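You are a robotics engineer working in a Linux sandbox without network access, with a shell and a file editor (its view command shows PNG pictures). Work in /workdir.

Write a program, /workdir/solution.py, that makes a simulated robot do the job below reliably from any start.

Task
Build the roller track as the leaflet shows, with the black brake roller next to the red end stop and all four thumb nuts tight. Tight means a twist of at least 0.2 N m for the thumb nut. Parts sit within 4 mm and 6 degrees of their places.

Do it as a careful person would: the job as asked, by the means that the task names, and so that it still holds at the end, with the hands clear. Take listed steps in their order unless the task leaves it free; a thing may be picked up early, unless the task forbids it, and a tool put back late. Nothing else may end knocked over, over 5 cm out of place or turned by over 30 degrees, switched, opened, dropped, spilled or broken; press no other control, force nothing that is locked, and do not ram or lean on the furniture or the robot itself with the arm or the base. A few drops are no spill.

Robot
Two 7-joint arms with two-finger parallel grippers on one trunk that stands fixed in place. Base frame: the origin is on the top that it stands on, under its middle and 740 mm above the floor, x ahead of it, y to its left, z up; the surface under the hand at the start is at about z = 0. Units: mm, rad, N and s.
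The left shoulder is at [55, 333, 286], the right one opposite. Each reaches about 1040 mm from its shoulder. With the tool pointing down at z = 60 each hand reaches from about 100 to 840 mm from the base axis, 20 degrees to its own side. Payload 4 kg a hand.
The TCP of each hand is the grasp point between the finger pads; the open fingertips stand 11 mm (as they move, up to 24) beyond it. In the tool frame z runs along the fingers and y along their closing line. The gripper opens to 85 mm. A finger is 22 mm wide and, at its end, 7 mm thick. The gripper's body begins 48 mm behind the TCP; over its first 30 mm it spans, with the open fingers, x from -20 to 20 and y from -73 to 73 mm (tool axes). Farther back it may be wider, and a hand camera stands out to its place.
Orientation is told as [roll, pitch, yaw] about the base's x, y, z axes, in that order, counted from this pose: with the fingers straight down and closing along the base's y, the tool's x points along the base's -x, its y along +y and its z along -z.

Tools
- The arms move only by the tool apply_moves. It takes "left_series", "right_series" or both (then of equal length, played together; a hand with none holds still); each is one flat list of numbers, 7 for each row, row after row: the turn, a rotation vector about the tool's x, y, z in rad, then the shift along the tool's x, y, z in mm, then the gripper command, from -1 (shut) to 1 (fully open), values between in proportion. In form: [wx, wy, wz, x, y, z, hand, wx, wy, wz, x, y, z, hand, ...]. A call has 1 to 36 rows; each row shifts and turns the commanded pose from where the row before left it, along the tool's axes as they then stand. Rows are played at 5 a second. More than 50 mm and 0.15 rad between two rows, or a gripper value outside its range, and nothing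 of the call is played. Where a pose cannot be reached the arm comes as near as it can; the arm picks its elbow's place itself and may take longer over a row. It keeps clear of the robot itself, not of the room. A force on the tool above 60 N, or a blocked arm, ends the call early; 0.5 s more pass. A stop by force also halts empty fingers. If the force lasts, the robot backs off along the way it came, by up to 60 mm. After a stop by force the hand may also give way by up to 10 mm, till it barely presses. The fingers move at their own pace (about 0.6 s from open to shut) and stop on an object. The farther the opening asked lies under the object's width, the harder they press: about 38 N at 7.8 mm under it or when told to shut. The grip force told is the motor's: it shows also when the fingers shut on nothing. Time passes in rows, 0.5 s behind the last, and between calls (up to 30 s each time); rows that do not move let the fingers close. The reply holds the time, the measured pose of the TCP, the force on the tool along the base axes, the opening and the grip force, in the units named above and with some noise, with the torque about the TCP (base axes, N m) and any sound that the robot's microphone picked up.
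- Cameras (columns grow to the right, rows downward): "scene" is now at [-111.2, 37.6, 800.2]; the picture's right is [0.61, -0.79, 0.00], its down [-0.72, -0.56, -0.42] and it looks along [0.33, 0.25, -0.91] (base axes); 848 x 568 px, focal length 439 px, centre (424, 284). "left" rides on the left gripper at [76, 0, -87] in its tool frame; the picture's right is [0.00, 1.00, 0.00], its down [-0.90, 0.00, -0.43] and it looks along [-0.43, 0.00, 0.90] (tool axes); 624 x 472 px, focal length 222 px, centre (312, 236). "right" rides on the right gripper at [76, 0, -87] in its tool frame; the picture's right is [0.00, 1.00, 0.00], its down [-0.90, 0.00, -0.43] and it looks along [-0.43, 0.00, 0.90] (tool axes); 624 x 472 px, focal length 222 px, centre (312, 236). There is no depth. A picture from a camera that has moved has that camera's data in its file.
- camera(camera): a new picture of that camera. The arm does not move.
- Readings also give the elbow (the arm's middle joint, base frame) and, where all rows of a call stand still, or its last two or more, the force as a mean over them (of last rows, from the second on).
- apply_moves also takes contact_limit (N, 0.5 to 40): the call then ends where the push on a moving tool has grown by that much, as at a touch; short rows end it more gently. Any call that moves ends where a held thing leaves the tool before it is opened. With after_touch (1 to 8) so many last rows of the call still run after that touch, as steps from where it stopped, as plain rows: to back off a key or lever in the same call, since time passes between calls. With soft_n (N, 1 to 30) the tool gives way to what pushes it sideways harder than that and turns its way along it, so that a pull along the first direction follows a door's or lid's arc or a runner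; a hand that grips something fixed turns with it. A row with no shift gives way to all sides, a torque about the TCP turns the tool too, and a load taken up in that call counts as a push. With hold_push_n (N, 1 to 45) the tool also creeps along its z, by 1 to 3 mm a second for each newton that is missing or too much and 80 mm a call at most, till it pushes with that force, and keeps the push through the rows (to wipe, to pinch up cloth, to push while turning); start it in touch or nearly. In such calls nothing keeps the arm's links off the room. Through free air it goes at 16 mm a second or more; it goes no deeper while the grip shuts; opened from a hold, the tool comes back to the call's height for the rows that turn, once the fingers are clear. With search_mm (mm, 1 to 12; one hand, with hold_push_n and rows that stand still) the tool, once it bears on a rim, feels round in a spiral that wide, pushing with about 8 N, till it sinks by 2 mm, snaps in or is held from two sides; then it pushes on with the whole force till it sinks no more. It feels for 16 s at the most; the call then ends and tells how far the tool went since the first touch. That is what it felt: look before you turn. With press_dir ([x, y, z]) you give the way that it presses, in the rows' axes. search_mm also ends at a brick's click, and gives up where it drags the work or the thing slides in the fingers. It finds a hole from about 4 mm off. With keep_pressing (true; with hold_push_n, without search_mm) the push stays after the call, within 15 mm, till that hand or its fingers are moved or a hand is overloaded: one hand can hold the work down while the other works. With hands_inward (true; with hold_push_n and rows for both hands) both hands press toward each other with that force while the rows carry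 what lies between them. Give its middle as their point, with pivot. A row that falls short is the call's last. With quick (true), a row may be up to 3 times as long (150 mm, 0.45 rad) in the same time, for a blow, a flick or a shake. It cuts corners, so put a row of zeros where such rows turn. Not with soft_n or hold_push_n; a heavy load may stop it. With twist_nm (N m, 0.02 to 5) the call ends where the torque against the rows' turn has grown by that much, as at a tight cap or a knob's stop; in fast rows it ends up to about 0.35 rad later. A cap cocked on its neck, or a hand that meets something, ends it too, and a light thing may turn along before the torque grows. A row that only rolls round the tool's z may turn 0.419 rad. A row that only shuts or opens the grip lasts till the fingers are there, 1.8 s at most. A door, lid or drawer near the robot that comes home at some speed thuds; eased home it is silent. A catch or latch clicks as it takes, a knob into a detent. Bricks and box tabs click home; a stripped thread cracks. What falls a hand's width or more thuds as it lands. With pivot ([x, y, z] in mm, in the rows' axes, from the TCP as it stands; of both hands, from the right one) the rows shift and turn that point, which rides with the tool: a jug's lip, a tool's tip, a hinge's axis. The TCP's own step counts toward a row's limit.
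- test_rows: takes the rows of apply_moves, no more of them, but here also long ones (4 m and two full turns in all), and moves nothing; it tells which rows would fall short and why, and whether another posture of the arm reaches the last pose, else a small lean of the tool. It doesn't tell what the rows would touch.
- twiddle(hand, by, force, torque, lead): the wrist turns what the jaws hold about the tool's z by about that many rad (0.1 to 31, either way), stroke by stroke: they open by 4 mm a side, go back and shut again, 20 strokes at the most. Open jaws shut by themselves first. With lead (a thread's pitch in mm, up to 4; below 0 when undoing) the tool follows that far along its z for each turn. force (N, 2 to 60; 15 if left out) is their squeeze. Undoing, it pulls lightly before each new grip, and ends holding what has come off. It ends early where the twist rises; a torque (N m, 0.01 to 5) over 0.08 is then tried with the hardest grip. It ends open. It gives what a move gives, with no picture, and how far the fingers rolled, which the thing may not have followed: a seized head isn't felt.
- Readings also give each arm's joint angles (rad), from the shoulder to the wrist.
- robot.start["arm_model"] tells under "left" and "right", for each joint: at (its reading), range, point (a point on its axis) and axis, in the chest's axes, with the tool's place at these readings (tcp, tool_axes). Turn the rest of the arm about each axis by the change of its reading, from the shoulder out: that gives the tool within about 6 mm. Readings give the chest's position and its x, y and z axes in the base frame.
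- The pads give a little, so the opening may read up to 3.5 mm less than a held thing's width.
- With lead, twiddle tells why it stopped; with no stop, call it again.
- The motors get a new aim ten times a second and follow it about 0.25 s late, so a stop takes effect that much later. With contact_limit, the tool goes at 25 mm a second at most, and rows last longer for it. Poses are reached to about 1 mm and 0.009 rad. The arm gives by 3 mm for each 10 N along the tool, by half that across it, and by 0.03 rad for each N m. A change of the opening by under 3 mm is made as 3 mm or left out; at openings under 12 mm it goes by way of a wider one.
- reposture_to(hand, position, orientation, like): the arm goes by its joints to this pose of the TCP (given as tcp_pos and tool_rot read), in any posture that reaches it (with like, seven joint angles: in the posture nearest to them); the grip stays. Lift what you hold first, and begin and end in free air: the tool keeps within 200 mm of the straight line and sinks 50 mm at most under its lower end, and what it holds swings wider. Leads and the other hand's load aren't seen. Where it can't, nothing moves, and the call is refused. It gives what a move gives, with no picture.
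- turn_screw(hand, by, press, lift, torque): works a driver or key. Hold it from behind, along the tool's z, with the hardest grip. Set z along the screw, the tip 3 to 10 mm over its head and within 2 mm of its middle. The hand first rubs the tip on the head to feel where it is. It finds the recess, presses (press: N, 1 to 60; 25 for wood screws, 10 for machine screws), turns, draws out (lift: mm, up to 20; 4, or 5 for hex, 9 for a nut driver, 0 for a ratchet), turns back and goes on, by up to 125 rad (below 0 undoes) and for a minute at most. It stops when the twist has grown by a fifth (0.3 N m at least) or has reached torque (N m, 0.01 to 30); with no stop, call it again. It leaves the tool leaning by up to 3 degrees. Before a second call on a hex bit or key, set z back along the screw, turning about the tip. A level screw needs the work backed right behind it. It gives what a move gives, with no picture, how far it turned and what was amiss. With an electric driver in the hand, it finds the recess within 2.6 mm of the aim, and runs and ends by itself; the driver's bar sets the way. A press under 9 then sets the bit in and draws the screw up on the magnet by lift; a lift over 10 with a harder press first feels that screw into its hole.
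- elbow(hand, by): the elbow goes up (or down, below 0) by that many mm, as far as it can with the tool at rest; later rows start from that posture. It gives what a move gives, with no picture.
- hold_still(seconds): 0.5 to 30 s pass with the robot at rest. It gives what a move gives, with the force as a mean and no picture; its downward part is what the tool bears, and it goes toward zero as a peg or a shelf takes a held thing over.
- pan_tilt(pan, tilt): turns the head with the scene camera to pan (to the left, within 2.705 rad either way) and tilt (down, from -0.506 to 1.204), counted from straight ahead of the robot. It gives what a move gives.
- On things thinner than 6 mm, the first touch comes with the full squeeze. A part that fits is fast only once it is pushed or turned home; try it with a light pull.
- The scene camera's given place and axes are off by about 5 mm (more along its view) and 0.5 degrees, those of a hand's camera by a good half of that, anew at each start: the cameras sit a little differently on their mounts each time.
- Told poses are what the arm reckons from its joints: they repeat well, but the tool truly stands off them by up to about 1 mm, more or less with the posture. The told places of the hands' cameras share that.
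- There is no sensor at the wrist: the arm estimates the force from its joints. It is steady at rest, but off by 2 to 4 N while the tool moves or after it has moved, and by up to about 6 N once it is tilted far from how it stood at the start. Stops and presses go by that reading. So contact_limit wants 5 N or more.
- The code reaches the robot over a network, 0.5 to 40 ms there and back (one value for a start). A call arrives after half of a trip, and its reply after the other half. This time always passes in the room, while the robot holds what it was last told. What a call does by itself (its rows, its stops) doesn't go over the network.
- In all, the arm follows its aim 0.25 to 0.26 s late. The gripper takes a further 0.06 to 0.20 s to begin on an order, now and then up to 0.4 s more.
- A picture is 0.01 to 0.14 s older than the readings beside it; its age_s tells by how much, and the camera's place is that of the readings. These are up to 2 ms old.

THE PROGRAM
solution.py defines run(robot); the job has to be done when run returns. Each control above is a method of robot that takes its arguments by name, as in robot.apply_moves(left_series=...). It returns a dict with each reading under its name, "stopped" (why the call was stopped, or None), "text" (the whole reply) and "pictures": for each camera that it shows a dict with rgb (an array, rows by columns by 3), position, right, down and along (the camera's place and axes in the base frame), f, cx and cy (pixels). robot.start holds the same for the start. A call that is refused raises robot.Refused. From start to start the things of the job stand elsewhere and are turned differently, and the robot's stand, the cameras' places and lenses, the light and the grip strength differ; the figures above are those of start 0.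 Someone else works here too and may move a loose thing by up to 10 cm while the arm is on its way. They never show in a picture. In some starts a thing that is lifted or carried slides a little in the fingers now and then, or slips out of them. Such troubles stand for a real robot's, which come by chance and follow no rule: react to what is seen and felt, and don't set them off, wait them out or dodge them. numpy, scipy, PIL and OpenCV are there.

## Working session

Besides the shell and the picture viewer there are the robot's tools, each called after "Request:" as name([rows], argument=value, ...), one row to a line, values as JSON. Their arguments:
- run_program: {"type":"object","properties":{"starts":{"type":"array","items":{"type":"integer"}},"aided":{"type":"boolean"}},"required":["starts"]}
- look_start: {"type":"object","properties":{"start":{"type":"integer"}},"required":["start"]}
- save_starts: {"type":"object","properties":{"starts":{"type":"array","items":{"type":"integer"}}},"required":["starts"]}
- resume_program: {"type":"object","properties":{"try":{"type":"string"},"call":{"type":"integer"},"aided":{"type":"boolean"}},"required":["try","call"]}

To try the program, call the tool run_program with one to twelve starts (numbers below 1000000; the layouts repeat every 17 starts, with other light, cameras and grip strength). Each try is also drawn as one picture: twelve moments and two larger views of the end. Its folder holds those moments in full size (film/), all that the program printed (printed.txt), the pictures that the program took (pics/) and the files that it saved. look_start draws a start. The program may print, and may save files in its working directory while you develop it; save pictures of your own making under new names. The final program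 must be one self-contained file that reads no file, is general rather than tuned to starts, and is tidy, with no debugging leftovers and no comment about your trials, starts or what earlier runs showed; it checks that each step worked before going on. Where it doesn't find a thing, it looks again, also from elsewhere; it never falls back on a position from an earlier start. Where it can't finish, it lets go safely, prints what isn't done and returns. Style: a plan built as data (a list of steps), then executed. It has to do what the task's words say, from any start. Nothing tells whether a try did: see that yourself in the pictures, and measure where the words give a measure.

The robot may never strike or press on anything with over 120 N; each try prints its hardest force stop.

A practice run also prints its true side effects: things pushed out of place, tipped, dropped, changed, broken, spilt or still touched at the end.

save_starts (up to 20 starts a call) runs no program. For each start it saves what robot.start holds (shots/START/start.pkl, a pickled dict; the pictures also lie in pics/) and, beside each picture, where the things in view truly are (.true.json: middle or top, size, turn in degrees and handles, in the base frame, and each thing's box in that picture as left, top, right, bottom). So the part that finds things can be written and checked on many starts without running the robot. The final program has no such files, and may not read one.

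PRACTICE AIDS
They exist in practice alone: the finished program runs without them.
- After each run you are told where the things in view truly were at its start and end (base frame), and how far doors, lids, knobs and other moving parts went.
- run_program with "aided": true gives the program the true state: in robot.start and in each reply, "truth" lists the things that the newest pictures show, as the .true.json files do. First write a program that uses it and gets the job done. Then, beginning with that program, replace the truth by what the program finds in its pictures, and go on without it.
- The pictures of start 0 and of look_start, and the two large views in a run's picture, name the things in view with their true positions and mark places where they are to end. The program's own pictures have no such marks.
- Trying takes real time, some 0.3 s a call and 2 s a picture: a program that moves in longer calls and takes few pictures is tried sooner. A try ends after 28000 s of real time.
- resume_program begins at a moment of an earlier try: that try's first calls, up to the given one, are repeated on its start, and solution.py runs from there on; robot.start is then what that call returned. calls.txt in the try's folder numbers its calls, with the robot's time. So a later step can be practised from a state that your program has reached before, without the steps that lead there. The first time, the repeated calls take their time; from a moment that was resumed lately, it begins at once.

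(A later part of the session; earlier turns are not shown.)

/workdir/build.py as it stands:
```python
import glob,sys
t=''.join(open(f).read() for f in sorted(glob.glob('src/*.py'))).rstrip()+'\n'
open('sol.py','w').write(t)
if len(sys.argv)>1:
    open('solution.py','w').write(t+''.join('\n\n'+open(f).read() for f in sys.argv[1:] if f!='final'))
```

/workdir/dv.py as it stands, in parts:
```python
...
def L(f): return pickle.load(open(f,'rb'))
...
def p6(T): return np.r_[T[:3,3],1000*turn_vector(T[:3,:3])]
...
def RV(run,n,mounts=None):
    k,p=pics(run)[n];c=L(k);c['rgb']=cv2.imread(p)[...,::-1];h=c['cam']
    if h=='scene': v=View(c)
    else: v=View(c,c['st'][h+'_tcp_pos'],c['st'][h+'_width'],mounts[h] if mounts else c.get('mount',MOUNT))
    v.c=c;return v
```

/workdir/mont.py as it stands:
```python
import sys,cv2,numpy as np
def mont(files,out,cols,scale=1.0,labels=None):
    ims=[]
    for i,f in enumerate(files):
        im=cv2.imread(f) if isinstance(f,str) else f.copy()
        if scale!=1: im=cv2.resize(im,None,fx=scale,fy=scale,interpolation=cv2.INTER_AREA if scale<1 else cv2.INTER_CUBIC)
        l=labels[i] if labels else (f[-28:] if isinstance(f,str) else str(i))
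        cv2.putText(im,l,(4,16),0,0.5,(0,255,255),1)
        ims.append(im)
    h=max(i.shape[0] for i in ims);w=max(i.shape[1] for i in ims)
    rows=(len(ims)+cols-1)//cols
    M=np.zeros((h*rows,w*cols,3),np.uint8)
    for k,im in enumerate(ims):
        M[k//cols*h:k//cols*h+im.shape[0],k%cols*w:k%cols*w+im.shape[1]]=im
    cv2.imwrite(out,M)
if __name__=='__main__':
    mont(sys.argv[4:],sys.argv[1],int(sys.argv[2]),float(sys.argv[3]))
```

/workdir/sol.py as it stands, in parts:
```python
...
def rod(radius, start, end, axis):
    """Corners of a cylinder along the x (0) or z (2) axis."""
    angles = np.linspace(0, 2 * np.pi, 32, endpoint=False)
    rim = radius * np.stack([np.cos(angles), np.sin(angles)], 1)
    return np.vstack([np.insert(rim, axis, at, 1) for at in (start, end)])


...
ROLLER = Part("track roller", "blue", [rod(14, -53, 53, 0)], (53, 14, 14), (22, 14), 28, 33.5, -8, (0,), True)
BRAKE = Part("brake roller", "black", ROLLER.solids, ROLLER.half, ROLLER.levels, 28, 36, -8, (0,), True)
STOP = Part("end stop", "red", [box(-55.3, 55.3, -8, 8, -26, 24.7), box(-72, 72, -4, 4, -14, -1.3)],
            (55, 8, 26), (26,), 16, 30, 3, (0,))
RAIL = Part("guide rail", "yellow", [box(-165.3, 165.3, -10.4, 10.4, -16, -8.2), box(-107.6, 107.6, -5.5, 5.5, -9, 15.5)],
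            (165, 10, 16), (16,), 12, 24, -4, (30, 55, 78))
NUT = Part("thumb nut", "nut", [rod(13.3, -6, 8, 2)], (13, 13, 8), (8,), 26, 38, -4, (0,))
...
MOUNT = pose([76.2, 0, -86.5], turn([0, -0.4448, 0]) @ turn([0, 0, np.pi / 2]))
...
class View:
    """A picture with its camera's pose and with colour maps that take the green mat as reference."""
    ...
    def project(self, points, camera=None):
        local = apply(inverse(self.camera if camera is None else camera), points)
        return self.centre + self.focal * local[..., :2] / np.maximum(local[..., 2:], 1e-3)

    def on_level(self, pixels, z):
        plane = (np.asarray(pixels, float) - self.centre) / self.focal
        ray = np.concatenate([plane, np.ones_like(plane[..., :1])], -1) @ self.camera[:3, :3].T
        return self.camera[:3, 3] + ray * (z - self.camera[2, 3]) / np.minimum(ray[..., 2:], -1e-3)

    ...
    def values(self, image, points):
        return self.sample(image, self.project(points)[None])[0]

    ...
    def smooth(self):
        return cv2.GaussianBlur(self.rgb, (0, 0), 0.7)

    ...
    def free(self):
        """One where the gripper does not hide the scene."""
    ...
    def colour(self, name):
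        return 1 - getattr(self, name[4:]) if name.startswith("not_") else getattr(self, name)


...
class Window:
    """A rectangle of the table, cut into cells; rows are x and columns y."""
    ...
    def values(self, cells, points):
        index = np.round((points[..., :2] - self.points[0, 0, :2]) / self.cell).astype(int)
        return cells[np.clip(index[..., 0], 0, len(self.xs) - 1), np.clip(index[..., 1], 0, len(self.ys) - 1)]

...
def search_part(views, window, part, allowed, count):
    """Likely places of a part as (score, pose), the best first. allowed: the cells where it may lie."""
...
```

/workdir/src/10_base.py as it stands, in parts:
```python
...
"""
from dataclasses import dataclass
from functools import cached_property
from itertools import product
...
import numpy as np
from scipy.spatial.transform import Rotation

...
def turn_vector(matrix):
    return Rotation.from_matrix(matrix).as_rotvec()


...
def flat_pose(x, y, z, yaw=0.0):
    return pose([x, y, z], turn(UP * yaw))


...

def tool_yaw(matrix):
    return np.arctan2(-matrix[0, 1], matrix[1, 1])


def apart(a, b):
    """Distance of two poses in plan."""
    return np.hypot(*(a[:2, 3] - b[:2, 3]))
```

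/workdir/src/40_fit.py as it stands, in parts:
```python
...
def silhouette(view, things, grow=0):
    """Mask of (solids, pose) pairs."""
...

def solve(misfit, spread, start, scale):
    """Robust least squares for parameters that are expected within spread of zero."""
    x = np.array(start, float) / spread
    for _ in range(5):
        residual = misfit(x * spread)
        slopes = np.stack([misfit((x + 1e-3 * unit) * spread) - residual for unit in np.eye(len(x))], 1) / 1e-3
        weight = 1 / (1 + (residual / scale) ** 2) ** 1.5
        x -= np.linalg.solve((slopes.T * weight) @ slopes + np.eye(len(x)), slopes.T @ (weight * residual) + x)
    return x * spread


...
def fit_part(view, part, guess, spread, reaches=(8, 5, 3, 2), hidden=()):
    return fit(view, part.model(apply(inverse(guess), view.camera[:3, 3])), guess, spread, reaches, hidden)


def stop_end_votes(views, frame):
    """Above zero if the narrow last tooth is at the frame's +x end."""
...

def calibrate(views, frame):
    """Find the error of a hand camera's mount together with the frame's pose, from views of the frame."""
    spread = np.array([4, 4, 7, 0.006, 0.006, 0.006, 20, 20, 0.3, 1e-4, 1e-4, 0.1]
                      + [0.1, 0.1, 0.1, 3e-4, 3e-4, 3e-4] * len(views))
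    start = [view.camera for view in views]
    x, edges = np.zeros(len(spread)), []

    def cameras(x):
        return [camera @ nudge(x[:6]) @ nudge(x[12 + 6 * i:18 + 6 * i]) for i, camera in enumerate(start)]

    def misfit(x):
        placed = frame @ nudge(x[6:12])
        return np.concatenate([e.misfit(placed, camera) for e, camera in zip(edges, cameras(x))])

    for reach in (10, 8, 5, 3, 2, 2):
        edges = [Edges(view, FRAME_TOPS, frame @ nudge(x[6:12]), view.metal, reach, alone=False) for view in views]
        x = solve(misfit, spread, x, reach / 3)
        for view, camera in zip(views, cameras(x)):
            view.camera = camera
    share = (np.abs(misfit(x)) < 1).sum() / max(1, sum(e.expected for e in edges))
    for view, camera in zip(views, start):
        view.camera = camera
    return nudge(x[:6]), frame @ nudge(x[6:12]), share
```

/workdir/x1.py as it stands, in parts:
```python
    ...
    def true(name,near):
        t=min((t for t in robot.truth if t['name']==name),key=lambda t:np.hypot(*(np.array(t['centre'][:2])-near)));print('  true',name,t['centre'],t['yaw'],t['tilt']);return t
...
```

```bash
cd /workdir; ls -la --time-style=full-iso runs/ | tail -3; head -50 runs/011*/printed.txt
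```

```text
drwxr-xr-x  4 agent agent 4096 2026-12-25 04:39:00.128999095 +0000 010_start13
drwxr-xr-x  4 agent agent 4096 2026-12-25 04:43:54.937009870 +0000 011_start13
drwxr-xr-x  4 agent agent 4096 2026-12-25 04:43:53.861009830 +0000 011_start30
==> runs/011_start13/printed.txt <==
start 0 dt 0.0 [450.2 -93.8 285.3] spin [455.86   0.54   5.74] q [ 0.19  0.42 -0.53  1.45  0.22  1.32  2.4 ] el [228.9, -304.1, 671.0] None
repo 1 dt 7.7 [ 390.  -330.1  330.3] spin [329.7   -0.     3.14] q [ 0.02  0.05  0.03  1.73 -0.    1.36  0.01] el [82.2, -334.9, 705.9] None
     [ 0.    0.05  0.    1.73  0.    1.36 -0.  ] [-0.3  0.1 -0.3  2.  -0.  -2. ]
repo 2 dt 8.0 [ 390.2 -329.8  330. ] spin [329.9   0.    0.6] q [ 0.11  0.05  0.11  1.74 -0.    1.36 -2.54] el [82.0, -333.1, 705.9] None
     [ 0.    0.05  0.    1.73  0.    1.36 -2.54] [-0.   0.2  0.   3.   0.   1. ]
repo 3 dt 15.1 [ 390.3 -329.6  329.8] spin [330.    0.    5.6] q [-0.07  0.05 -0.08  1.73  0.01  1.35  2.46] el [81.9, -336.8, 706.1] None
     [0.   0.05 0.   1.73 0.   1.36 2.46] [ 0.3  0.3  0.2 -1.  -4.  -1.2]
roll 4 dt 1.5 [ 390.2 -330.   329.7] spin [329.9   0.    4.6] q [-0.04  0.06 -0.04  1.73  0.    1.36  1.46] el [84.1, -335.9, 705.9] None
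roll 5 dt 2.1 [ 390.2 -329.9  330.1] spin [329.9   0.    3.1] q [ 0.01  0.06  0.02  1.73 -0.    1.36 -0.04] el [84.0, -335.2, 706.0] None
roll 6 dt 2.8 [ 390.2 -330.4  330.6] spin [329.9  -0.    0.6] q [ 1.33  0.24  1.64  1.76 -0.24  1.4  -2.2 ] el [96.0, -230.9, 693.0] None
   [7 elbow t=38.2] right hand out of reach, approached as far as the arm can: row 1
elbow 7 dt 1.0 [ 390.1 -330.   330.5] spin [329.8   0.    0.6] q [ 1.33  0.17  1.55  1.76 -0.17  1.38 -2.28] el [89.9, -258.0, 699.8] None
roll 8 dt 0.8 [ 390.1 -330.2  330.5] spin [329.8   -0.     0.55] q [ 1.33  0.18  1.57  1.76 -0.18  1.39 -2.32] el [91.1, -254.0, 699.0] None
still 9 dt 2.5 [ 390.1 -330.3  330.4] spin [329.8   -0.     0.55] q [ 1.33  0.18  1.57  1.76 -0.18  1.39 -2.32] el [91.1, -254.0, 699.0] None
roll 10 dt 2.9 [ 390.1 -329.7  329.7] spin [329.8    0.     3.05] q [-0.06  0.06 -0.06  1.73  0.01  1.36 -0.09] el [82.9, -337.0, 705.9] None
roll 11 dt 2.9 [ 390.1 -329.7  329.5] spin [329.8    0.     5.55] q [-1.13  0.4  -1.55  1.7   0.4   1.45  1.94] el [116.9, -478.1, 676.0] None
   [12 elbow t=48.9] right hand out of reach, approached as far as the arm can: row 1
elbow 12 dt 1.6 [ 390.5 -329.9  329.8] spin [330.2    0.     5.55] q [-0.99  0.17 -1.15  1.7   0.17  1.37  2.23] el [89.1, -392.0, 701.0] None
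repo 13 dt 7.1 [ 390.2 -330.2  330. ] spin [329.9   -0.     3.14] q [-0.07  0.06 -0.07  1.73  0.    1.36 -0.  ] el [83.0, -336.9, 706.1] None
     [ 0.    0.05  0.    1.73  0.    1.36 -0.  ] [-0.1  0.2  0.   2.   0.   2. ]
roll 14 dt 3.0 [ 390.3 -330.2  329.9] spin [330.    -0.     0.74] q [ 0.02  0.05  0.03  1.73  0.    1.36 -2.4 ] el [83.0, -334.8, 706.0] None
roll 15 dt 4.6 [ 390.5 -329.8  329.9] spin [330.2    0.     5.54] q [-1.01  0.74 -1.89  1.7   0.7   1.69  1.51] el [197.9, -575.0, 599.2] None
refused it found no way there; nothing moved
repo 15 dt 0.0 [ 390.5 -329.8  329.9] spin [330.2    0.     5.54] q [-1.01  0.74 -1.89  1.7   0.7   1.69  1.51] el [197.9, -575.0, 599.2] None
     [ 1.    0.76  0.    0.66  0.    1.72 -0.  ] [ -421.    278.4     0.1     0.      0.  -1405.2]
roll 16 dt 2.4 [ 389.7 -330.7  329.8] spin [329.4   -0.     3.14] q [-0.73  0.1  -0.79  1.71  0.07  1.36 -0.08] el [84.0, -361.1, 705.0] None
   [17 apply_moves t=70.0] right hand out of reach, approached as far as the arm can: row 11 (row 11: joint 6, 7 at its end (1 is at the shoulder); short by 1.0 mm and 0.052 rad)
roll 17 dt 4.0 [ 389.8 -329.   329.6] spin [329.5    0.     7.49] q [-0.76  1.08 -2.22  1.71  0.91  2.05  3.06] el [316.0, -596.0, 488.9] None
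repo 18 dt 9.4 [   8.7 -726.3  329.8] spin [399.65  -1.7    3.14] q [-1.68  0.22  0.02  1.54  0.    1.39  0.01] el [45.0, -419.1, 697.1] None
     [-1.7   0.22  0.    1.54  0.    1.39 -0.  ] [-0.4  0.1  0.2 -3.   0.  -4. ]
repo 19 dt 4.4 [ 354.2 -389.2  130.4] spin [299.8   -0.2    3.14] q [-0.2   0.27  0.01  2.23 -0.01  0.65  0.01] el [168.9, -357.9, 691.1] None
     [-0.2   0.27  0.    2.23  0.    0.64 -0.  ] [-0.2 -0.4 -0.4  2.  -2.  -1. ]
roll 20 dt 2.4 [ 354.6 -390.3  130.4] spin [300.41  -0.2    0.74] q [ 0.81  0.7   1.53  2.26 -0.85  1.04 -1.37] el [259.8, -139.0, 603.1] None
roll 21 dt 4.0 [ 355.  -389.4  130. ] spin [300.63  -0.2    5.54] q [-1.14  0.9  -1.56  2.2   1.    1.18  1.26] el [186.0, -631.1, 551.9] None
roll 22 dt 2.1 [ 354.8 -389.5  130. ] spin [300.45  -0.2    3.13] q [-0.11  0.27  0.13  2.23 -0.07  0.64  0.07] el [171.0, -347.0, 691.1] None
repo 23 dt 1.3 [ 378.3 -361.8  139.8] spin [319.59  -0.1    3.  ] q [-0.1   0.28  0.01  2.16 -0.01  0.7  -0.13] el [176.2, -346.9, 689.8] None
     [-0.1   0.28  0.    2.16  0.    0.7  -0.14] [-0.4 -0.   0.2  2.   0.   0. ]
rows14 24 dt 4.1 [303.9  48.7 329.6] spin [450.    1.    1.2] q [ 0.84  0.35 -0.23  1.36  0.08  1.44 -2.01] el [160.9, -226.3, 681.1] None
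rows14 25 dt 4.2 [ 379.1 -362.   140.2] spin [320.   -0.1   3. ] q [-0.07  0.28  0.03  2.15 -0.01  0.7  -0.14] el [177.1, -344.0, 689.9] None
rows7 26 dt 3.1 [305.   47.1 329.4] spin [450.    1.    1.2] q [ 1.19  0.34  0.29  1.39 -0.1   1.43 -1.84] el [116.9, -202.1, 683.0] None
rows7 27 dt 3.0 [ 380.2 -361.5  140.4] spin [320.   -0.1   3. ] q [-0.2   0.29 -0.13  2.15  0.06  0.7  -0.21] el [176.0, -358.9, 689.0] None
{'stopped': None, 'text': 'every row is in reach', 'every row is in reach': '', 'truth': [{'name': 'track roller', 'centre': [296.0, 423.0, 22.0], 'size': [28.0, 28.0, 144.0], 'yaw': 99.0, 'tilt': 90, 'foot_top_z': [5.0, 38.0]}, {'name': 'track roller', 'centre': [303.0, 380.0, 22.0], 'size': [28.0, 28.0, 144.0], 'yaw': 99.0, 'tilt': 90, 'foot_top_z': [5.0, 38.0]}, {'name': 'track roller', 'centre': [317.0, 295.0, 22.0], 'size': [28.0, 28.0, 144.0], 'yaw': 99.0, 'tilt': 90, 'foot_top_z': [5.0, 38.0]}, {'name': 'track roller', 'centre': [324.0, 253.0, 22.0], 'size': [28.0, 28.0, 144.0], 'yaw': 99.0, 'tilt': 90, 'foot_top_z': [5.0, 38.0]}, {'name': 'brake roller', 'centre': [309.0, 343.0, 22.0], 'size': [28.0, 28.0, 144.0], 'yaw': 99.0, 'tilt': 90, 'foot_top_z': [5.0, 38.0]}, {'name': 'end stop', 'centre': [410.0, -323.0, 26.0], 'size': [16.0, 144.0, 52.0], 'yaw': -91.0, 'tilt': 0, 'foot_top_z': [0.0, 52.0]}, {'name': 'guide rail', 'centre': [217.0, -187.0, 16.0], 'size': [330.0, 21.0, 32.0], 'yaw': -4.0, 'tilt': 0, 'foot_top_z': [0.0, 32.0]}, {'name': 'guide rail', 'centre': [351.0, -252.0, 16.0], 'size': [330.0, 21.0, 32.0], 'yaw': -2.0, 'tilt': 0, 'foot_top_z': [0.0, 32.0]}, {'name': 'thumb nut', 'centre': [12.0, -216.0, 8.0], 'size': [27.0, 27.0, 16.0], 'yaw': -61.0, 'tilt': 0, 'foot_top_z': [0.0, 16.0]}, {'name': 'thumb nut', 'centre': [145.0, -283.0, 8.0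], 'size': [27.0, 27.0, 16.0], 'yaw': 163.0, 'tilt': 0, 'foot_top_z': [0.0, 16.0]}, {'name': 'thumb nut', 'centre': [161.0, -351.0, 8.0], 'size': [27.0, 27.0, 16.0], 'yaw': 99.0, 'tilt': 0, 'foot_top_z': [0.0, 16.0]}, {'name': 'thumb nut', 'centre': [265.0, -345.0, 8.0], 'size': [27.0, 27.0, 16.0], 'yaw': 106.0, 'tilt': 0, 'foot_top_z': [0.0, 16.0]}, {'name': 'network card', 'centre': [330.0, -500.0, 26.0], 'size': [12.0, 36.0, 52.0], 'yaw': -90.0, 'tilt': 0, 'foot_top_z': [0.0, 52.0]}, {'name': 'roll guide', 'centre': [235.0, -475.0, 27.0], 'size': [16.0, 60.0, 54.0], 'yaw': -90.0, 'tilt': 0, 'foot_top_z': [0.0, 54.0]}, {'name': 'roll guide', 'centre': [235.0, -525.0, 27.0], 'size': [16.0, 60.0, 54.0], 'yaw': -90.0, 'tilt': 0, 'foot_top_z': [0.0, 54.0]}, {'name': 'leaflet', 'centre': [559.0, 61.0, 133.0], 'size': [420.0, 193.0, 265.0], 'yaw': -89.0, 'tilt': 0, 'foot_top_z': [0.0, 265.0]}], 'pictures': {}}

==> runs/011_start30/printed.txt <==
start 0 dt 0.0 [373.3 -45.3 353.5] spin [423.4    0.74   5.55] q [ 0.75  0.26  0.02  1.4  -0.01  1.48  2.41] el [144.0, -259.0, 692.0] None
repo 1 dt 7.7 [ 390.3 -329.6  330.2] spin [330.3    0.     3.14] q [ 0.15  0.05  0.16  1.73 -0.01  1.36  0.01] el [83.2, -331.9, 706.1] None
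     [ 0.    0.05  0.    1.73  0.    1.36 -0.  ] [ 0.3 -0.5 -0.2  0.   0.  -0. ]
repo 2 dt 8.0 [ 390.3 -329.9  329.8] spin [330.3   0.    0.6] q [ 0.04  0.05  0.04  1.73  0.    1.36 -2.54] el [83.0, -335.1, 705.8] None
     [ 0.    0.05  0.    1.73  0.    1.36 -2.54] [-0.4 -0.   0.2  2.   4.  -2. ]
repo 3 dt 15.1 [ 390.2 -330.1  329.8] spin [330.2   0.    5.6] q [-0.13  0.06 -0.14  1.73  0.01  1.35  2.44] el [82.0, -339.0, 705.8] None
     [0.   0.05 0.   1.73 0.   1.36 2.46] [-0.2  0.1  0.2  2.  -4.   2.8]
roll 4 dt 1.5 [ 390.1 -330.2  329.6] spin [330.1  -0.    4.6] q [-0.1   0.06 -0.1   1.73  0.01  1.36  1.46] el [84.1, -338.1, 706.0] None
roll 5 dt 2.1 [ 390.1 -330.4  330.1] spin [330.1  -0.    3.1] q [-0.04  0.05 -0.04  1.73  0.    1.35 -0.04] el [82.0, -335.9, 705.9] None
roll 6 dt 2.8 [ 389.8 -330.1  330.3] spin [329.8   0.    0.6] q [ 1.33  0.29  1.69  1.76 -0.28  1.42 -2.14] el [101.0, -212.0, 687.9] None
   [7 elbow t=38.5] right hand out of reach, approached as far as the arm can: row 1
elbow 7 dt 1.3 [ 389.8 -330.   330.2] spin [329.8   0.    0.6] q [ 1.28  0.11  1.43  1.76 -0.11  1.37 -2.37] el [85.0, -283.1, 703.2] None
roll 8 dt 0.8 [ 389.9 -330.   330.2] spin [329.9    0.     0.55] q [ 1.29  0.11  1.45  1.76 -0.11  1.37 -2.42] el [86.0, -281.0, 703.0] None
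still 9 dt 2.5 [ 389.9 -330.1  330.2] spin [329.9    0.     0.55] q [ 1.29  0.11  1.45  1.76 -0.11  1.37 -2.42] el [86.0, -281.0, 703.0] None
roll 10 dt 2.9 [ 389.8 -330.3  330. ] spin [329.8   -0.     3.05] q [-0.22  0.06 -0.23  1.72  0.02  1.36 -0.1 ] el [83.0, -341.0, 706.0] None
roll 11 dt 2.6 [ 390.  -330.7  329.6] spin [330.    -0.     5.55] q [-1.13  0.48 -1.65  1.71  0.48  1.49  1.83] el [128.9, -505.0, 662.0] None
   [12 elbow t=48.9] right hand out of reach, approached as far as the arm can: row 1
elbow 12 dt 1.6 [ 390.1 -329.9  329.5] spin [330.1    0.     5.55] q [-1.09  0.23 -1.31  1.71  0.22  1.38  2.15] el [92.0, -412.9, 697.3] None
repo 13 dt 6.9 [ 389.7 -330.4  330. ] spin [329.7   -0.     3.14] q [-0.02  0.05 -0.01  1.73 -0.    1.36  0.01] el [83.1, -336.3, 705.9] None
     [ 0.    0.05  0.    1.73  0.    1.36 -0.  ] [-0.3  0.3  0.   3.  -0.  -3.2]
roll 14 dt 2.9 [ 389.9 -329.7  330.1] spin [329.9    0.     0.73] q [ 0.07  0.05  0.08  1.73 -0.    1.36 -2.4 ] el [84.1, -333.9, 706.1] None
roll 15 dt 4.7 [ 390.3 -330.2  330.2] spin [330.3   -0.     5.54] q [-1.01  0.74 -1.89  1.7   0.7   1.68  1.52] el [196.0, -574.0, 601.0] None
refused it found no way there; nothing moved
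repo 15 dt 0.0 [ 390.3 -330.2  330.2] spin [330.3   -0.     5.54] q [-1.01  0.74 -1.89  1.7   0.7   1.68  1.52] el [196.0, -574.0, 601.0] None
     [ 1.    0.76  0.    0.66  0.    1.72 -0.  ] [ -421.2   278.7    -0.2     0.7     0.8 -1403.2]
roll 16 dt 2.4 [ 389.8 -329.7  330. ] spin [329.8    0.     3.13] q [-0.72  0.1  -0.79  1.71  0.08  1.36 -0.09] el [85.0, -360.9, 705.1] None
   [17 apply_moves t=69.7] right hand out of reach, approached as far as the arm can: row 11 (row 11: joint 6, 7 at its end (1 is at the shoulder); short by 1.0 mm and 0.052 rad)
roll 17 dt 3.9 [ 389.3 -329.9  329.6] spin [329.3    0.     7.49] q [-0.76  1.08 -2.22  1.71  0.91  2.05  3.06] el [314.9, -596.0, 489.1] None
repo 18 dt 9.5 [   8.1 -726.7  330. ] spin [399.98  -1.7    3.14] q [-1.68  0.22  0.03  1.54 -0.01  1.39  0.01] el [45.1, -419.0, 697.1] None
     [-1.7   0.22  0.    1.54  0.    1.39 -0.  ] [-0.   0.4  0.   3.   2.  -1. ]
repo 19 dt 4.4 [ 353.7 -389.8  129.7] spin [299.71  -0.2    3.14] q [-0.23  0.27 -0.03  2.23  0.01  0.65 -0.01] el [169.0, -361.1, 691.0] None
     [-0.2   0.27  0.    2.23  0.    0.64 -0.  ] [-0.3  0.2  0.3  1.  -6.   1. ]
roll 20 dt 2.3 [ 354.7 -389.4  130.6] spin [300.61  -0.2    0.73] q [ 0.82  0.7   1.54  2.26 -0.85  1.04 -1.38] el [258.2, -135.9, 601.9] None
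roll 21 dt 3.9 [ 354.7 -389.8  130.1] spin [300.69  -0.2    5.54] q [-1.14  0.9  -1.56  2.21  1.01  1.18  1.25] el [183.9, -630.2, 553.8] None
roll 22 dt 2.1 [ 353.9 -389.5  130.5] spin [299.84  -0.2    3.14] q [-0.1   0.27  0.13  2.23 -0.06  0.64  0.06] el [170.2, -346.1, 692.0] None
repo 23 dt 1.3 [ 378.4 -362.   140.1] spin [319.99  -0.1    3.01] q [-0.09  0.28  0.02  2.16 -0.01  0.7  -0.13] el [175.9, -346.0, 689.9] None
     [-0.1   0.28  0.    2.16  0.    0.7  -0.14] [-0.  -0.  -0.1 -2.   0.  -6. ]
rows14 24 dt 4.1 [306.5  48.1 331.3] spin [451.44   0.99   1.2 ] q [ 0.84  0.35 -0.23  1.36  0.08  1.44 -2.01] el [159.9, -226.8, 681.2] None
rows14 25 dt 4.0 [ 376.5 -360.7  138.2] spin [317.98  -0.1    3.  ] q [-0.07  0.28  0.04  2.17 -0.02  0.69 -0.12] el [176.1, -343.8, 690.0] None
rows7 26 dt 3.1 [305.9  47.3 329.8] spin [450.44   0.99   1.2 ] q [ 1.19  0.34  0.29  1.38 -0.1   1.43 -1.84] el [116.9, -201.8, 683.0] None
rows6 27 dt 3.1 [ 376.9 -361.   141.4] spin [320.   -0.1   3. ] q [-0.23  0.28 -0.15  2.15  0.07  0.71 -0.22] el [172.9, -362.0, 690.2] None
{'stopped': None, 'text': 'every row is in reach', 'every row is in reach': '', 'truth': [{'name': 'track roller', 'centre': [296.0, 422.0, 22.0], 'size': [28.0, 28.0, 144.0], 'yaw': 99.0, 'tilt': 90, 'foot_top_z': [5.0, 38.0]}, {'name': 'track roller', 'centre': [303.0, 380.0, 22.0], 'size': [28.0, 28.0, 144.0], 'yaw': 99.0, 'tilt': 90, 'foot_top_z': [5.0, 38.0]}, {'name': 'track roller', 'centre': [317.0, 295.0, 22.0], 'size': [28.0, 28.0, 144.0], 'yaw': 99.0, 'tilt': 90, 'foot_top_z': [5.0, 38.0]}, {'name': 'track roller', 'centre': [324.0, 253.0, 22.0], 'size': [28.0, 28.0, 144.0], 'yaw': 99.0, 'tilt': 90, 'foot_top_z': [5.0, 38.0]}, {'name': 'brake roller', 'centre': [309.0, 343.0, 22.0], 'size': [28.0, 28.0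, 144.0], 'yaw': 99.0, 'tilt': 90, 'foot_top_z': [5.0, 38.0]}, {'name': 'end stop', 'centre': [410.0, -323.0, 26.0], 'size': [16.0, 144.0, 52.0], 'yaw': -91.0, 'tilt': 0, 'foot_top_z': [0.0, 52.0]}, {'name': 'guide rail', 'centre': [217.0, -187.0, 16.0], 'size': [330.0, 21.0, 32.0], 'yaw': -4.0, 'tilt': 0, 'foot_top_z': [0.0, 32.0]}, {'name': 'guide rail', 'centre': [351.0, -252.0, 16.0], 'size': [330.0, 21.0, 32.0], 'yaw': -2.0, 'tilt': 0, 'foot_top_z': [0.0, 32.0]}, {'name': 'thumb nut', 'centre': [12.0, -216.0, 8.0], 'size': [27.0, 27.0, 16.0], 'yaw': -61.0, 'tilt': 0, 'foot_top_z': [0.0, 16.0]}, {'name': 'thumb nut', 'centre': [145.0, -283.0, 8.0], 'size': [27.0, 27.0, 16.0], 'yaw': 163.0, 'tilt': 0, 'foot_top_z': [0.0, 16.0]}, {'name': 'thumb nut', 'centre': [161.0, -351.0, 8.0], 'size': [27.0, 27.0, 16.0], 'yaw': 99.0, 'tilt': 0, 'foot_top_z': [0.0, 16.0]}, {'name': 'thumb nut', 'centre': [265.0, -345.0, 8.0], 'size': [27.0, 27.0, 16.0], 'yaw': 106.0, 'tilt': 0, 'foot_top_z': [0.0, 16.0]}, {'name': 'network card', 'centre': [330.0, -500.0, 26.0], 'size': [12.0, 36.0, 52.0], 'yaw': -90.0, 'tilt': 0, 'foot_top_z': [0.0, 52.0]}, {'name': 'roll guide', 'centre': [235.0, -475.0, 27.0], 'size': [16.0, 60.0, 54.0], 'yaw': -90.0, 'tilt': 0, 'foot_top_z': [0.0, 54.0]}, {'name': 'roll guide', 'centre': [235.0, -525.0, 27.0], 'size': [16.0, 60.0, 54.0], 'yaw': -90.0, 'tilt': 0, 'foot_top_z': [0.0, 54.0]}, {'name': 'peel bar', 'centre': [155.0, -495.0, 14.0], 'size': [88.0, 10.0, 28.0], 'yaw': -90.0, 'tilt': 0, 'foot_top_z': [0.0, 28.0]}], 'pictures': {}}
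```

```bash
cd /workdir && python3 - <<'E'
import re
p='src/10_base.py';t=open(p).read()
t=t.replace('''from dataclasses import dataclass
''','''from collections import deque
from dataclasses import dataclass
''').replace('''from scipy.spatial.transform''','''from scipy.sparse.csgraph import dijkstra
from scipy.spatial.transform''')
t=t.replace('''def tool_yaw(matrix):
    return np.arctan2(-matrix[0, 1], matrix[1, 1])
''','''def tool_yaw(matrix):
    return np.arctan2(-matrix[..., 0, 1], matrix[..., 1, 1])
''')
t=t.replace('''def apart(a, b):
    """Distance of two poses in plan."""
    return np.hypot(*(a[:2, 3] - b[:2, 3]))
''','''def apart(a, b):
    """Distance of two poses in plan."""
    return np.hypot(*(a[:2, 3] - b[:2, 3]))


def angle_between(a, b):
    return np.linalg.norm(turn_vector(a[:3, :3].T @ b[:3, :3]))


def ride(poses, points):
    """The points as each of several poses carries them."""
    return points @ np.swapaxes(poses[:, :3, :3], 1, 2) + poses[:, None, :3, 3]
''')
open(p,'w').write(t)
p='src/40_fit.py';t=open(p).read()
t=t.replace('''def solve(misfit, spread, start, scale):
    """Robust least squares for parameters that are expected within spread of zero."""''','''def solve(misfit, spread, start, scale, worth=150):
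    """Robust least squares for parameters that are expected within spread of zero.

    Neighbouring edge points share their errors, so all together count as worth points at most."""''')
t=t.replace('''        weight = 1 / (1 + (residual / scale) ** 2) ** 1.5''','''        weight = worth / max(worth, len(residual)) / (1 + (residual / scale) ** 2) ** 1.5''')
t=t.replace('''def calibrate(views, frame):
    """Find the error of a hand camera's mount together with the frame's pose, from views of the frame."""
    spread = np.array([4, 4, 7, 0.006, 0.006, 0.006, 20, 20, 0.3, 1e-4, 1e-4, 0.1]
                      + [0.1, 0.1, 0.1, 3e-4, 3e-4, 3e-4] * len(views))''','''def calibrate(views, frame, doubt):
    """Find the error of a hand camera's mount together with the frame's pose, which is doubt mm off."""
    spread = np.array([4, 4, 7, 0.006, 0.006, 0.006, doubt, doubt, 0.3, 1e-4, 1e-4, doubt / 200]
                      + [0.3, 0.3, 0.3, 7e-4, 7e-4, 7e-4] * len(views))''')
t=t.replace("x = solve(misfit, spread, x, reach / 3)\n        for view","x = solve(misfit, spread, x, reach / 3, 200 * len(views))\n        for view")
open(p,'w').write(t)
E
python3 build.py; cat > t6.py <<'E'
from dv import *
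F=flat_pose(250,29,0,-np.pi/2+.02);M={}
for h,ns,d in (('left',(3,5,7,9),20),('right',(82,84,86,88),20)):
    V=[RV(7,n) for n in ns];t=time.time();c,f,s=calibrate(V,F,d);print(p6(c),p6(f),s,time.time()-t);M[h]=MOUNT@c
    V=[RV(7,n,M) for n in ns];print('votes',stop_end_votes(V,f))
pickle.dump((f,M),open('m7.pkl','wb'))
# lying parts and verification numbers
def filled(v,part,P):
    m=silhouette(v,[(part.solids,P)]);a=(m*v.free).sum()
    return (m*v.free*v.colour(part.colour)).sum()/max(a,1)
for n in (11,34,57,90,113,136,77,32,131):
    v=RV(7,n,M);eye=v.camera[:3,3];W=Window(*v.on_level(v.centre,0)[:2],380,380);tr=v.c['truth']
    for part in (ROLLER,BRAKE,STOP,RAIL,NUT):
        t=time.time();o=[]
        for sc,g in search_part([v],W,part,np.ones(W.points.shape[:2],bool),6):
            P,sh=fit_part(v,part,g,[10,6,4,.001,.001,.06],(10,6,3,2))
            T=[x for x in tr if x['name']==part.name];d=min(((P[:3,3]-x['centre']) for x in T),key=np.linalg.norm) if T else np.ones(3)*99
            o.append(f'{sc:.2f}/{sh:.2f}/{filled(v,part,P):.2f}'+(str(d.round(1)) if np.linalg.norm(d)<25 else 'x'))
        print(n,part.name[:5],' '.join(o),f'{time.time()-t:.1f}s')
E
python3 t6.py
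```

```text
[-0.94  0.87 -7.01 -6.01  1.86  0.5 ] [  254.81    21.56    -0.01     0.       0.   -1571.2 ] 0.7564402810304449 0.6325943470001221
votes 32.223682
[-0.02  0.31  7.72  3.85  0.09  0.  ] [  254.91    20.53     0.01    -0.01     0.   -1569.09] 0.7394957983193278 0.537449836730957
votes 35.292336
11 track 1.00/0.80/0.90[ 0.1  0.6 -0.1] 1.00/0.83/0.91[-0.3  1.1 -0.8] 0.97/0.79/0.89[-1.   2.5 -1.6] 0.84/0.73/0.87[-1.7  3.9 -3.1] 0.32/0.17/0.49x 0.32/0.36/0.37x 0.2s
11 brake 0.91/0.78/0.90[-0.3  1.2 -0.6] 0.31/0.07/0.30x 0.30/0.09/0.33x 0.1s
11 end s  0.1s
11 guide  0.2s
11 thumb 0.70/0.20/0.90x 0.66/0.18/0.57x 0.66/0.22/0.83x 0.65/0.22/0.69x 0.64/0.22/0.94x 0.64/0.07/0.80x 0.2s
34 track 1.00/0.81/0.89[0.2 0.7 0.2] 0.97/0.80/0.88[-1.   2.8 -2. ] 0.91/0.77/0.88[-0.5  1.2 -0.9] 0.41/0.08/0.40[ 16.1 -17.1  -8.4] 0.32/0.28/0.35x 0.31/0.06/0.25x 0.2s
34 brake 0.94/0.88/0.92[-0.1  0.5 -0.6] 0.33/0.28/0.11x 0.31/0.18/0.50x 0.31/0.10/0.17x 0.2s
34 end s  0.1s
34 guide  0.3s
34 thumb 0.70/0.16/0.92x 0.70/0.20/0.97x 0.69/0.20/0.88x 0.68/0.18/0.54x 0.66/0.26/0.93x 0.66/0.20/0.86x 0.2s
57 track 1.00/0.81/0.90[-0.2 -0.1 -0.2] 1.00/0.82/0.89[-0.2  0.5  0.1] 0.71/0.48/0.88[-1.4 -6.3 -3. ] 0.62/0.08/0.75x 0.58/0.14/0.79x 0.41/0.05/0.76x 0.2s
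57 brake 0.86/0.59/0.75[13.2  1.7 -0.4] 0.81/0.07/0.76x 0.37/0.28/0.56x 0.33/0.40/0.21x 0.31/0.05/0.19x 0.30/0.19/0.91x 0.2s
57 end s  0.1s
57 guide  0.2s
57 thumb 0.83/0.30/0.70x 0.75/0.35/0.74x 0.73/0.11/0.52x 0.70/0.18/0.89x 0.68/0.22/0.52x 0.66/0.17/0.94x 0.1s
90 track 0.43/0.58/0.85x 0.1s
90 brake 0.47/0.07/0.26x 0.42/0.00/0.29x 0.38/0.10/0.37x 0.32/0.07/0.28x 0.2s
90 end s 0.96/0.91/0.93[-0.5 -0.3 -0.1] 0.87/0.25/0.62x 0.47/0.35/0.36x 0.43/0.37/0.66x 0.40/0.08/0.31x 0.37/0.21/0.34x 0.2s
90 guide 0.97/0.87/0.92[-0.5 -0.2  0.4] 0.64/0.86/0.90[-1.2  0.2  0.5] 0.44/0.12/0.70x 0.43/0.37/0.75x 0.39/0.53/0.81x 0.37/0.10/0.49x 0.3s
90 thumb 0.71/0.50/0.29[-4.1  0.1 -1.7] 0.69/0.50/0.27[-3.4 -0.6 -1.6] 0.65/0.20/0.69x 0.65/0.57/0.38[-0.5 -0.3  0.2] 0.59/0.14/0.49x 0.52/0.21/0.89x 0.1s
113 track 0.77/0.07/0.84[-23.6  -6.2  -4.2] 0.73/0.27/0.64x 0.37/0.02/0.65x 0.36/0.08/0.41x 0.36/0.11/0.29x 0.2s
113 brake 0.50/0.27/0.40x 0.40/0.13/0.20x 0.40/0.12/0.40x 0.40/0.04/0.28x 0.39/0.05/0.36x 0.35/0.23/0.25x 0.2s
113 end s 0.97/0.29/0.67x 0.43/0.15/0.37x 0.39/0.16/0.28x 0.34/0.22/0.43x 0.1s
113 guide 0.95/0.97/0.92[-0.5 -0.1  0.5] 0.80/0.55/0.59x 0.39/0.06/0.52x 0.33/0.85/0.75x 0.33/0.46/0.62x 0.33/0.11/0.48x 0.4s
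113 thumb 0.68/0.44/0.32[-5.9 -0.6 -1.9] 0.68/0.14/0.71x 0.64/0.18/0.68x 0.63/0.45/0.27[-4.8 -1.2 -2.1] 0.60/0.26/0.81x 0.59/0.29/0.86x 0.2s
136 track 0.70/0.20/0.81x 0.64/0.06/0.72x 0.1s
136 brake  0.1s
136 end s 0.85/0.17/0.43[ 18.3  -1.6 -15.3] 0.75/0.16/0.40x 0.47/0.19/0.43x 0.43/0.22/0.40x 0.39/0.14/0.40x 0.31/0.00/0.30x 0.2s
136 guide 0.52/0.97/0.97[ 0.7  1.8 -0.5] 0.39/0.78/0.96x 0.37/0.79/0.96x 0.36/0.09/0.37x 0.3s
136 thumb 0.84/0.73/0.63[0.7 0.1 2.5] 0.84/0.85/0.70[0.4 1.  2.2] 0.74/0.18/0.51x 0.73/0.28/0.75x 0.71/0.82/0.56[ 0.7  0.6 -0.8] 0.69/0.22/0.69x 0.1s
77 track 0.83/0.06/0.47x 0.70/0.14/0.66x 0.65/0.17/0.95x 0.31/0.32/0.78x 0.2s
77 brake 0.73/0.23/0.74x 0.72/0.15/0.50x 0.58/0.12/0.41x 0.51/0.06/0.55x 0.47/0.19/0.27x 0.42/0.08/0.42x 0.3s
77 end s 0.79/0.36/0.68x 0.71/0.08/0.47x 0.71/0.48/0.74x 0.70/0.60/0.73x 0.68/0.14/0.65x 0.68/0.08/0.60x 0.2s
77 guide 0.73/0.96/0.97[-0.1  0.4 -0.1] 0.58/0.96/0.97[-0.1  0.4 -0.2] 0.57/0.49/0.63x 0.42/0.06/0.75x 0.39/0.07/0.48x 0.37/0.07/0.64x 0.4s
77 thumb 0.64/0.56/0.38[-7.7 -6.6 -3.8] 0.64/0.20/0.31x 0.62/0.42/0.79x 0.62/0.25/0.97x 0.60/0.24/0.81[-20.9 -12.2   3.2] 0.60/0.14/0.65x 0.1s
32 track 0.98/0.87/0.94[ 0.   1.8 -0.8] 0.97/0.73/0.90[ 0.3  1.1 -0.5] 0.75/0.13/0.83[-12.1  16.1  -0.1] 0.61/0.27/0.69x 0.55/0.42/0.88[-10.   -1.1   4.6] 0.34/0.12/0.38x 0.3s
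32 brake 0.76/0.87/0.90[ 0.   1.2 -0.1] 0.38/0.38/0.33x 0.33/0.05/0.48x 0.33/0.07/0.40x 0.32/0.09/0.39x 0.2s
32 end s  0.1s
32 guide 0.36/0.60/0.66x 0.34/0.57/0.69x 0.2s
32 thumb 0.82/0.24/0.85x 0.75/0.21/0.97x 0.73/0.16/0.53x 0.69/0.20/0.78x 0.67/0.21/0.69x 0.67/0.20/0.82x 0.1s
131 track 0.99/0.82/0.94[-1.2 -1.1 -1.5] 0.98/0.76/0.93[-0.  -1.7 -1.5] 0.98/0.55/0.90[1.8 0.7 2.6] 0.43/0.07/0.57x 0.41/0.25/0.46x 0.40/0.04/0.58x 0.2s
131 brake 0.78/0.23/0.72x 0.76/0.22/0.62x 0.52/0.16/0.64x 0.44/0.12/0.20x 0.44/0.37/0.38x 0.39/0.18/0.38x 0.2s
131 end s 0.72/0.10/0.54x 0.70/0.03/0.66x 0.69/0.60/0.93[ 0.7 -1.4  0.1] 0.57/0.16/0.46x 0.56/0.12/0.66x 0.53/0.05/0.76x 0.2s
131 guide 0.82/0.43/0.97x 0.52/0.22/0.51x 0.49/0.46/0.83x 0.40/0.58/0.76[-0.5  2.   2.1] 0.38/0.36/0.61x 0.37/0.45/0.82x 0.3s
131 thumb 0.89/0.27/0.89x 0.69/0.18/0.37x 0.68/0.13/0.85[-7.4 -9.3  4. ] 0.68/0.33/0.30[ -7.1 -19.5   3.8] 0.58/0.14/0.57x 0.58/0.00/1.00x 0.2s
```

```bash
cd /workdir && cat > t7.py <<'E'
from dv import *
f,M=L('m7.pkl');out=[]
def crop(v,c,lab):
    q=v.project(np.array(c,float));d=np.linalg.norm(v.camera[:3,3]-c);r=int(30*v.focal/d)+2;x,y=np.round(q).astype(int)
    if x<r or y<r or x>=v.shape[1]-r or y>=v.shape[0]-r or v.free[y,x]<1: return
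    s=lambda im:cv2.resize(im[y-r:y+r+1,x-r:x+r+1],(110,110),interpolation=cv2.INTER_CUBIC)
    g=lambda m:cv2.cvtColor((s(m).clip(0,1)*255).astype(np.uint8),cv2.COLOR_GRAY2BGR)
    out.append(np.vstack([(255*(s(v.rgb[...,::-1]).clip(0,255)/255)**.7).astype(np.uint8),g(v.nut),g(v.brass)]))
    P=np.array(c,float);t=[v.values(k,P+rod(9.5,8,8,2)).mean() for k in v.tones];b=[v.values(k,P+rod(4.2,8,8,2)).mean() for k in v.tones]
    print(lab,np.array(t),np.array(b),v.values(v.smooth[...,1],P+rod(9.5,8,8,2)).mean().round())
for n in (90,136,145,149,159):
    v=RV(7,n,M)
    for x in v.c['truth']:
        if x['name']=='thumb nut': crop(v,x['centre'],n)
for s in range(17):
    st=L(f'shots/{s}/start.pkl')
    for c in ('scene','right'):
        v=View(st['pictures'][c]) if c=='scene' else View(st['pictures'][c],st[c+'_tcp_pos'],85)
        k=len(out)
        for x in json.load(open(f'shots/{s}/pics/000_{c}.true.json'))['things']:
            if x['name']=='thumb nut' and len(out)==k: crop(v,x['centre'],f'{s}{c}')
mont(out,'v/a.png',16)
E
python3 t7.py
```

```text
90 [ 0.07  0.15 -1.6 ] [ 0.06  0.17 -1.6 ] 14.0
90 [ 0.24  0.09 -0.55] [ 0.4  -0.31 -0.37] 48.0
90 [ 0.21  0.12 -1.12] [ 0.39 -0.33 -0.83] 25.0
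90 [ 0.25  0.11 -0.57] [ 0.45 -0.45 -0.17] 47.0
136 [ 0.25  0.14 -0.31] [ 0.4  -0.62  0.81] 60.0
136 [ 0.2   0.16 -0.94] [ 0.47 -0.71 -0.19] 30.0
136 [ 0.2   0.17 -0.84] [ 0.4  -0.51 -0.37] 34.0
145 [ 0.21  0.17 -1.4 ] [ 0.46 -0.7  -0.52] 27.0
149 [ 0.2   0.17 -1.4 ] [ 0.46 -0.65 -0.68] 23.0
159 [ 0.19  0.17 -0.95] [ 0.39 -0.44 -0.66] 43.0
0scene [ 0.17 -0.06 -0.51] [ 0.2  -0.02 -0.73] 54.0
0right [ 0.26  0.04 -0.65] [ 0.43 -0.36 -0.4 ] 39.0
1scene [ 0.13  0.01 -0.97] [ 0.2   0.04 -1.07] 45.0
1right [ 0.2   0.05 -0.67] [ 0.38 -0.27 -0.83] 55.0
2scene [ 0.23  0.02 -0.5 ] [ 0.41 -0.3  -0.46] 70.0
2right [ 0.23  0.1  -0.74] [ 0.41 -0.36 -0.59] 48.0
3scene [ 0.16 -0.   -0.8 ] [ 0.22  0.02 -1.07] 44.0
3right [ 0.2   0.02 -0.9 ] [ 0.35 -0.18 -1.06] 38.0
4scene [ 0.19  0.   -0.6 ] [ 0.36 -0.14 -0.64] 47.0
4right [ 0.23  0.07 -0.58] [ 0.45 -0.48 -0.09] 47.0
5scene [ 0.19  0.06 -0.74] [ 0.4  -0.23 -0.6 ] 41.0
5right [ 0.22  0.03 -0.02] [ 0.34 -0.11 -0.04] 109.0
6scene [ 0.2   0.04 -0.61] [ 0.39 -0.2  -0.5 ] 51.0
6right [ 0.26  0.08 -0.38] [ 0.32 -0.15  0.52] 75.0
7scene [ 0.18  0.02 -0.91] [ 0.35 -0.11 -0.96] 33.0
7right [ 0.18  0.12 -0.9 ] [ 0.38 -0.35 -0.74] 34.0
8scene [ 0.13 -0.02 -0.48] [ 0.13  0.04 -0.62] 70.0
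8right [ 0.23  0.01 -0.55] [ 0.43 -0.33 -0.62] 74.0
9scene [ 0.19  0.06 -0.88] [ 0.36 -0.16 -0.89] 38.0
9right [ 0.2   0.16 -0.97] [ 0.38 -0.39 -0.73] 31.0
10scene [ 0.17 -0.04 -0.66] [ 0.26 -0.02 -0.81] 57.0
10right [ 0.19  0.13 -0.88] [ 0.38 -0.32 -0.82] 49.0
11scene [ 0.15 -0.07 -0.37] [ 0.15  0.01 -0.54] 85.0
11right [ 0.19  0.08 -0.59] [ 0.41 -0.41 -0.54] 57.0
12scene [ 0.2  -0.04 -0.43] [ 0.3  -0.02 -0.5 ] 62.0
12right [ 0.24  0.06 -0.28] [ 0.35 -0.13  0.23] 85.0
13scene [ 0.17 -0.08 -0.42] [ 0.23 -0.03 -0.61] 71.0
13right [ 0.19 -0.04 -1.15] [ 0.27 -0.06 -0.79] 27.0
14scene [ 0.13  0.02 -0.89] [ 0.17  0.08 -1.24] 43.0
14right [ 0.15 -0.02 -0.72] [ 0.3  -0.21 -1.  ] 61.0
15scene [ 0.11 -0.03 -0.24] [ 0.09 -0.02 -0.35] 79.0
15right [ 0.23 -0.02 -0.36] [ 0.4  -0.29 -0.43] 78.0
16scene [ 0.11 -0.02 -0.73] [ 0.08  0.04 -0.87] 52.0
16right [ 0.19  0.11 -1.1 ] [ 0.39 -0.36 -1.01] 27.0
```

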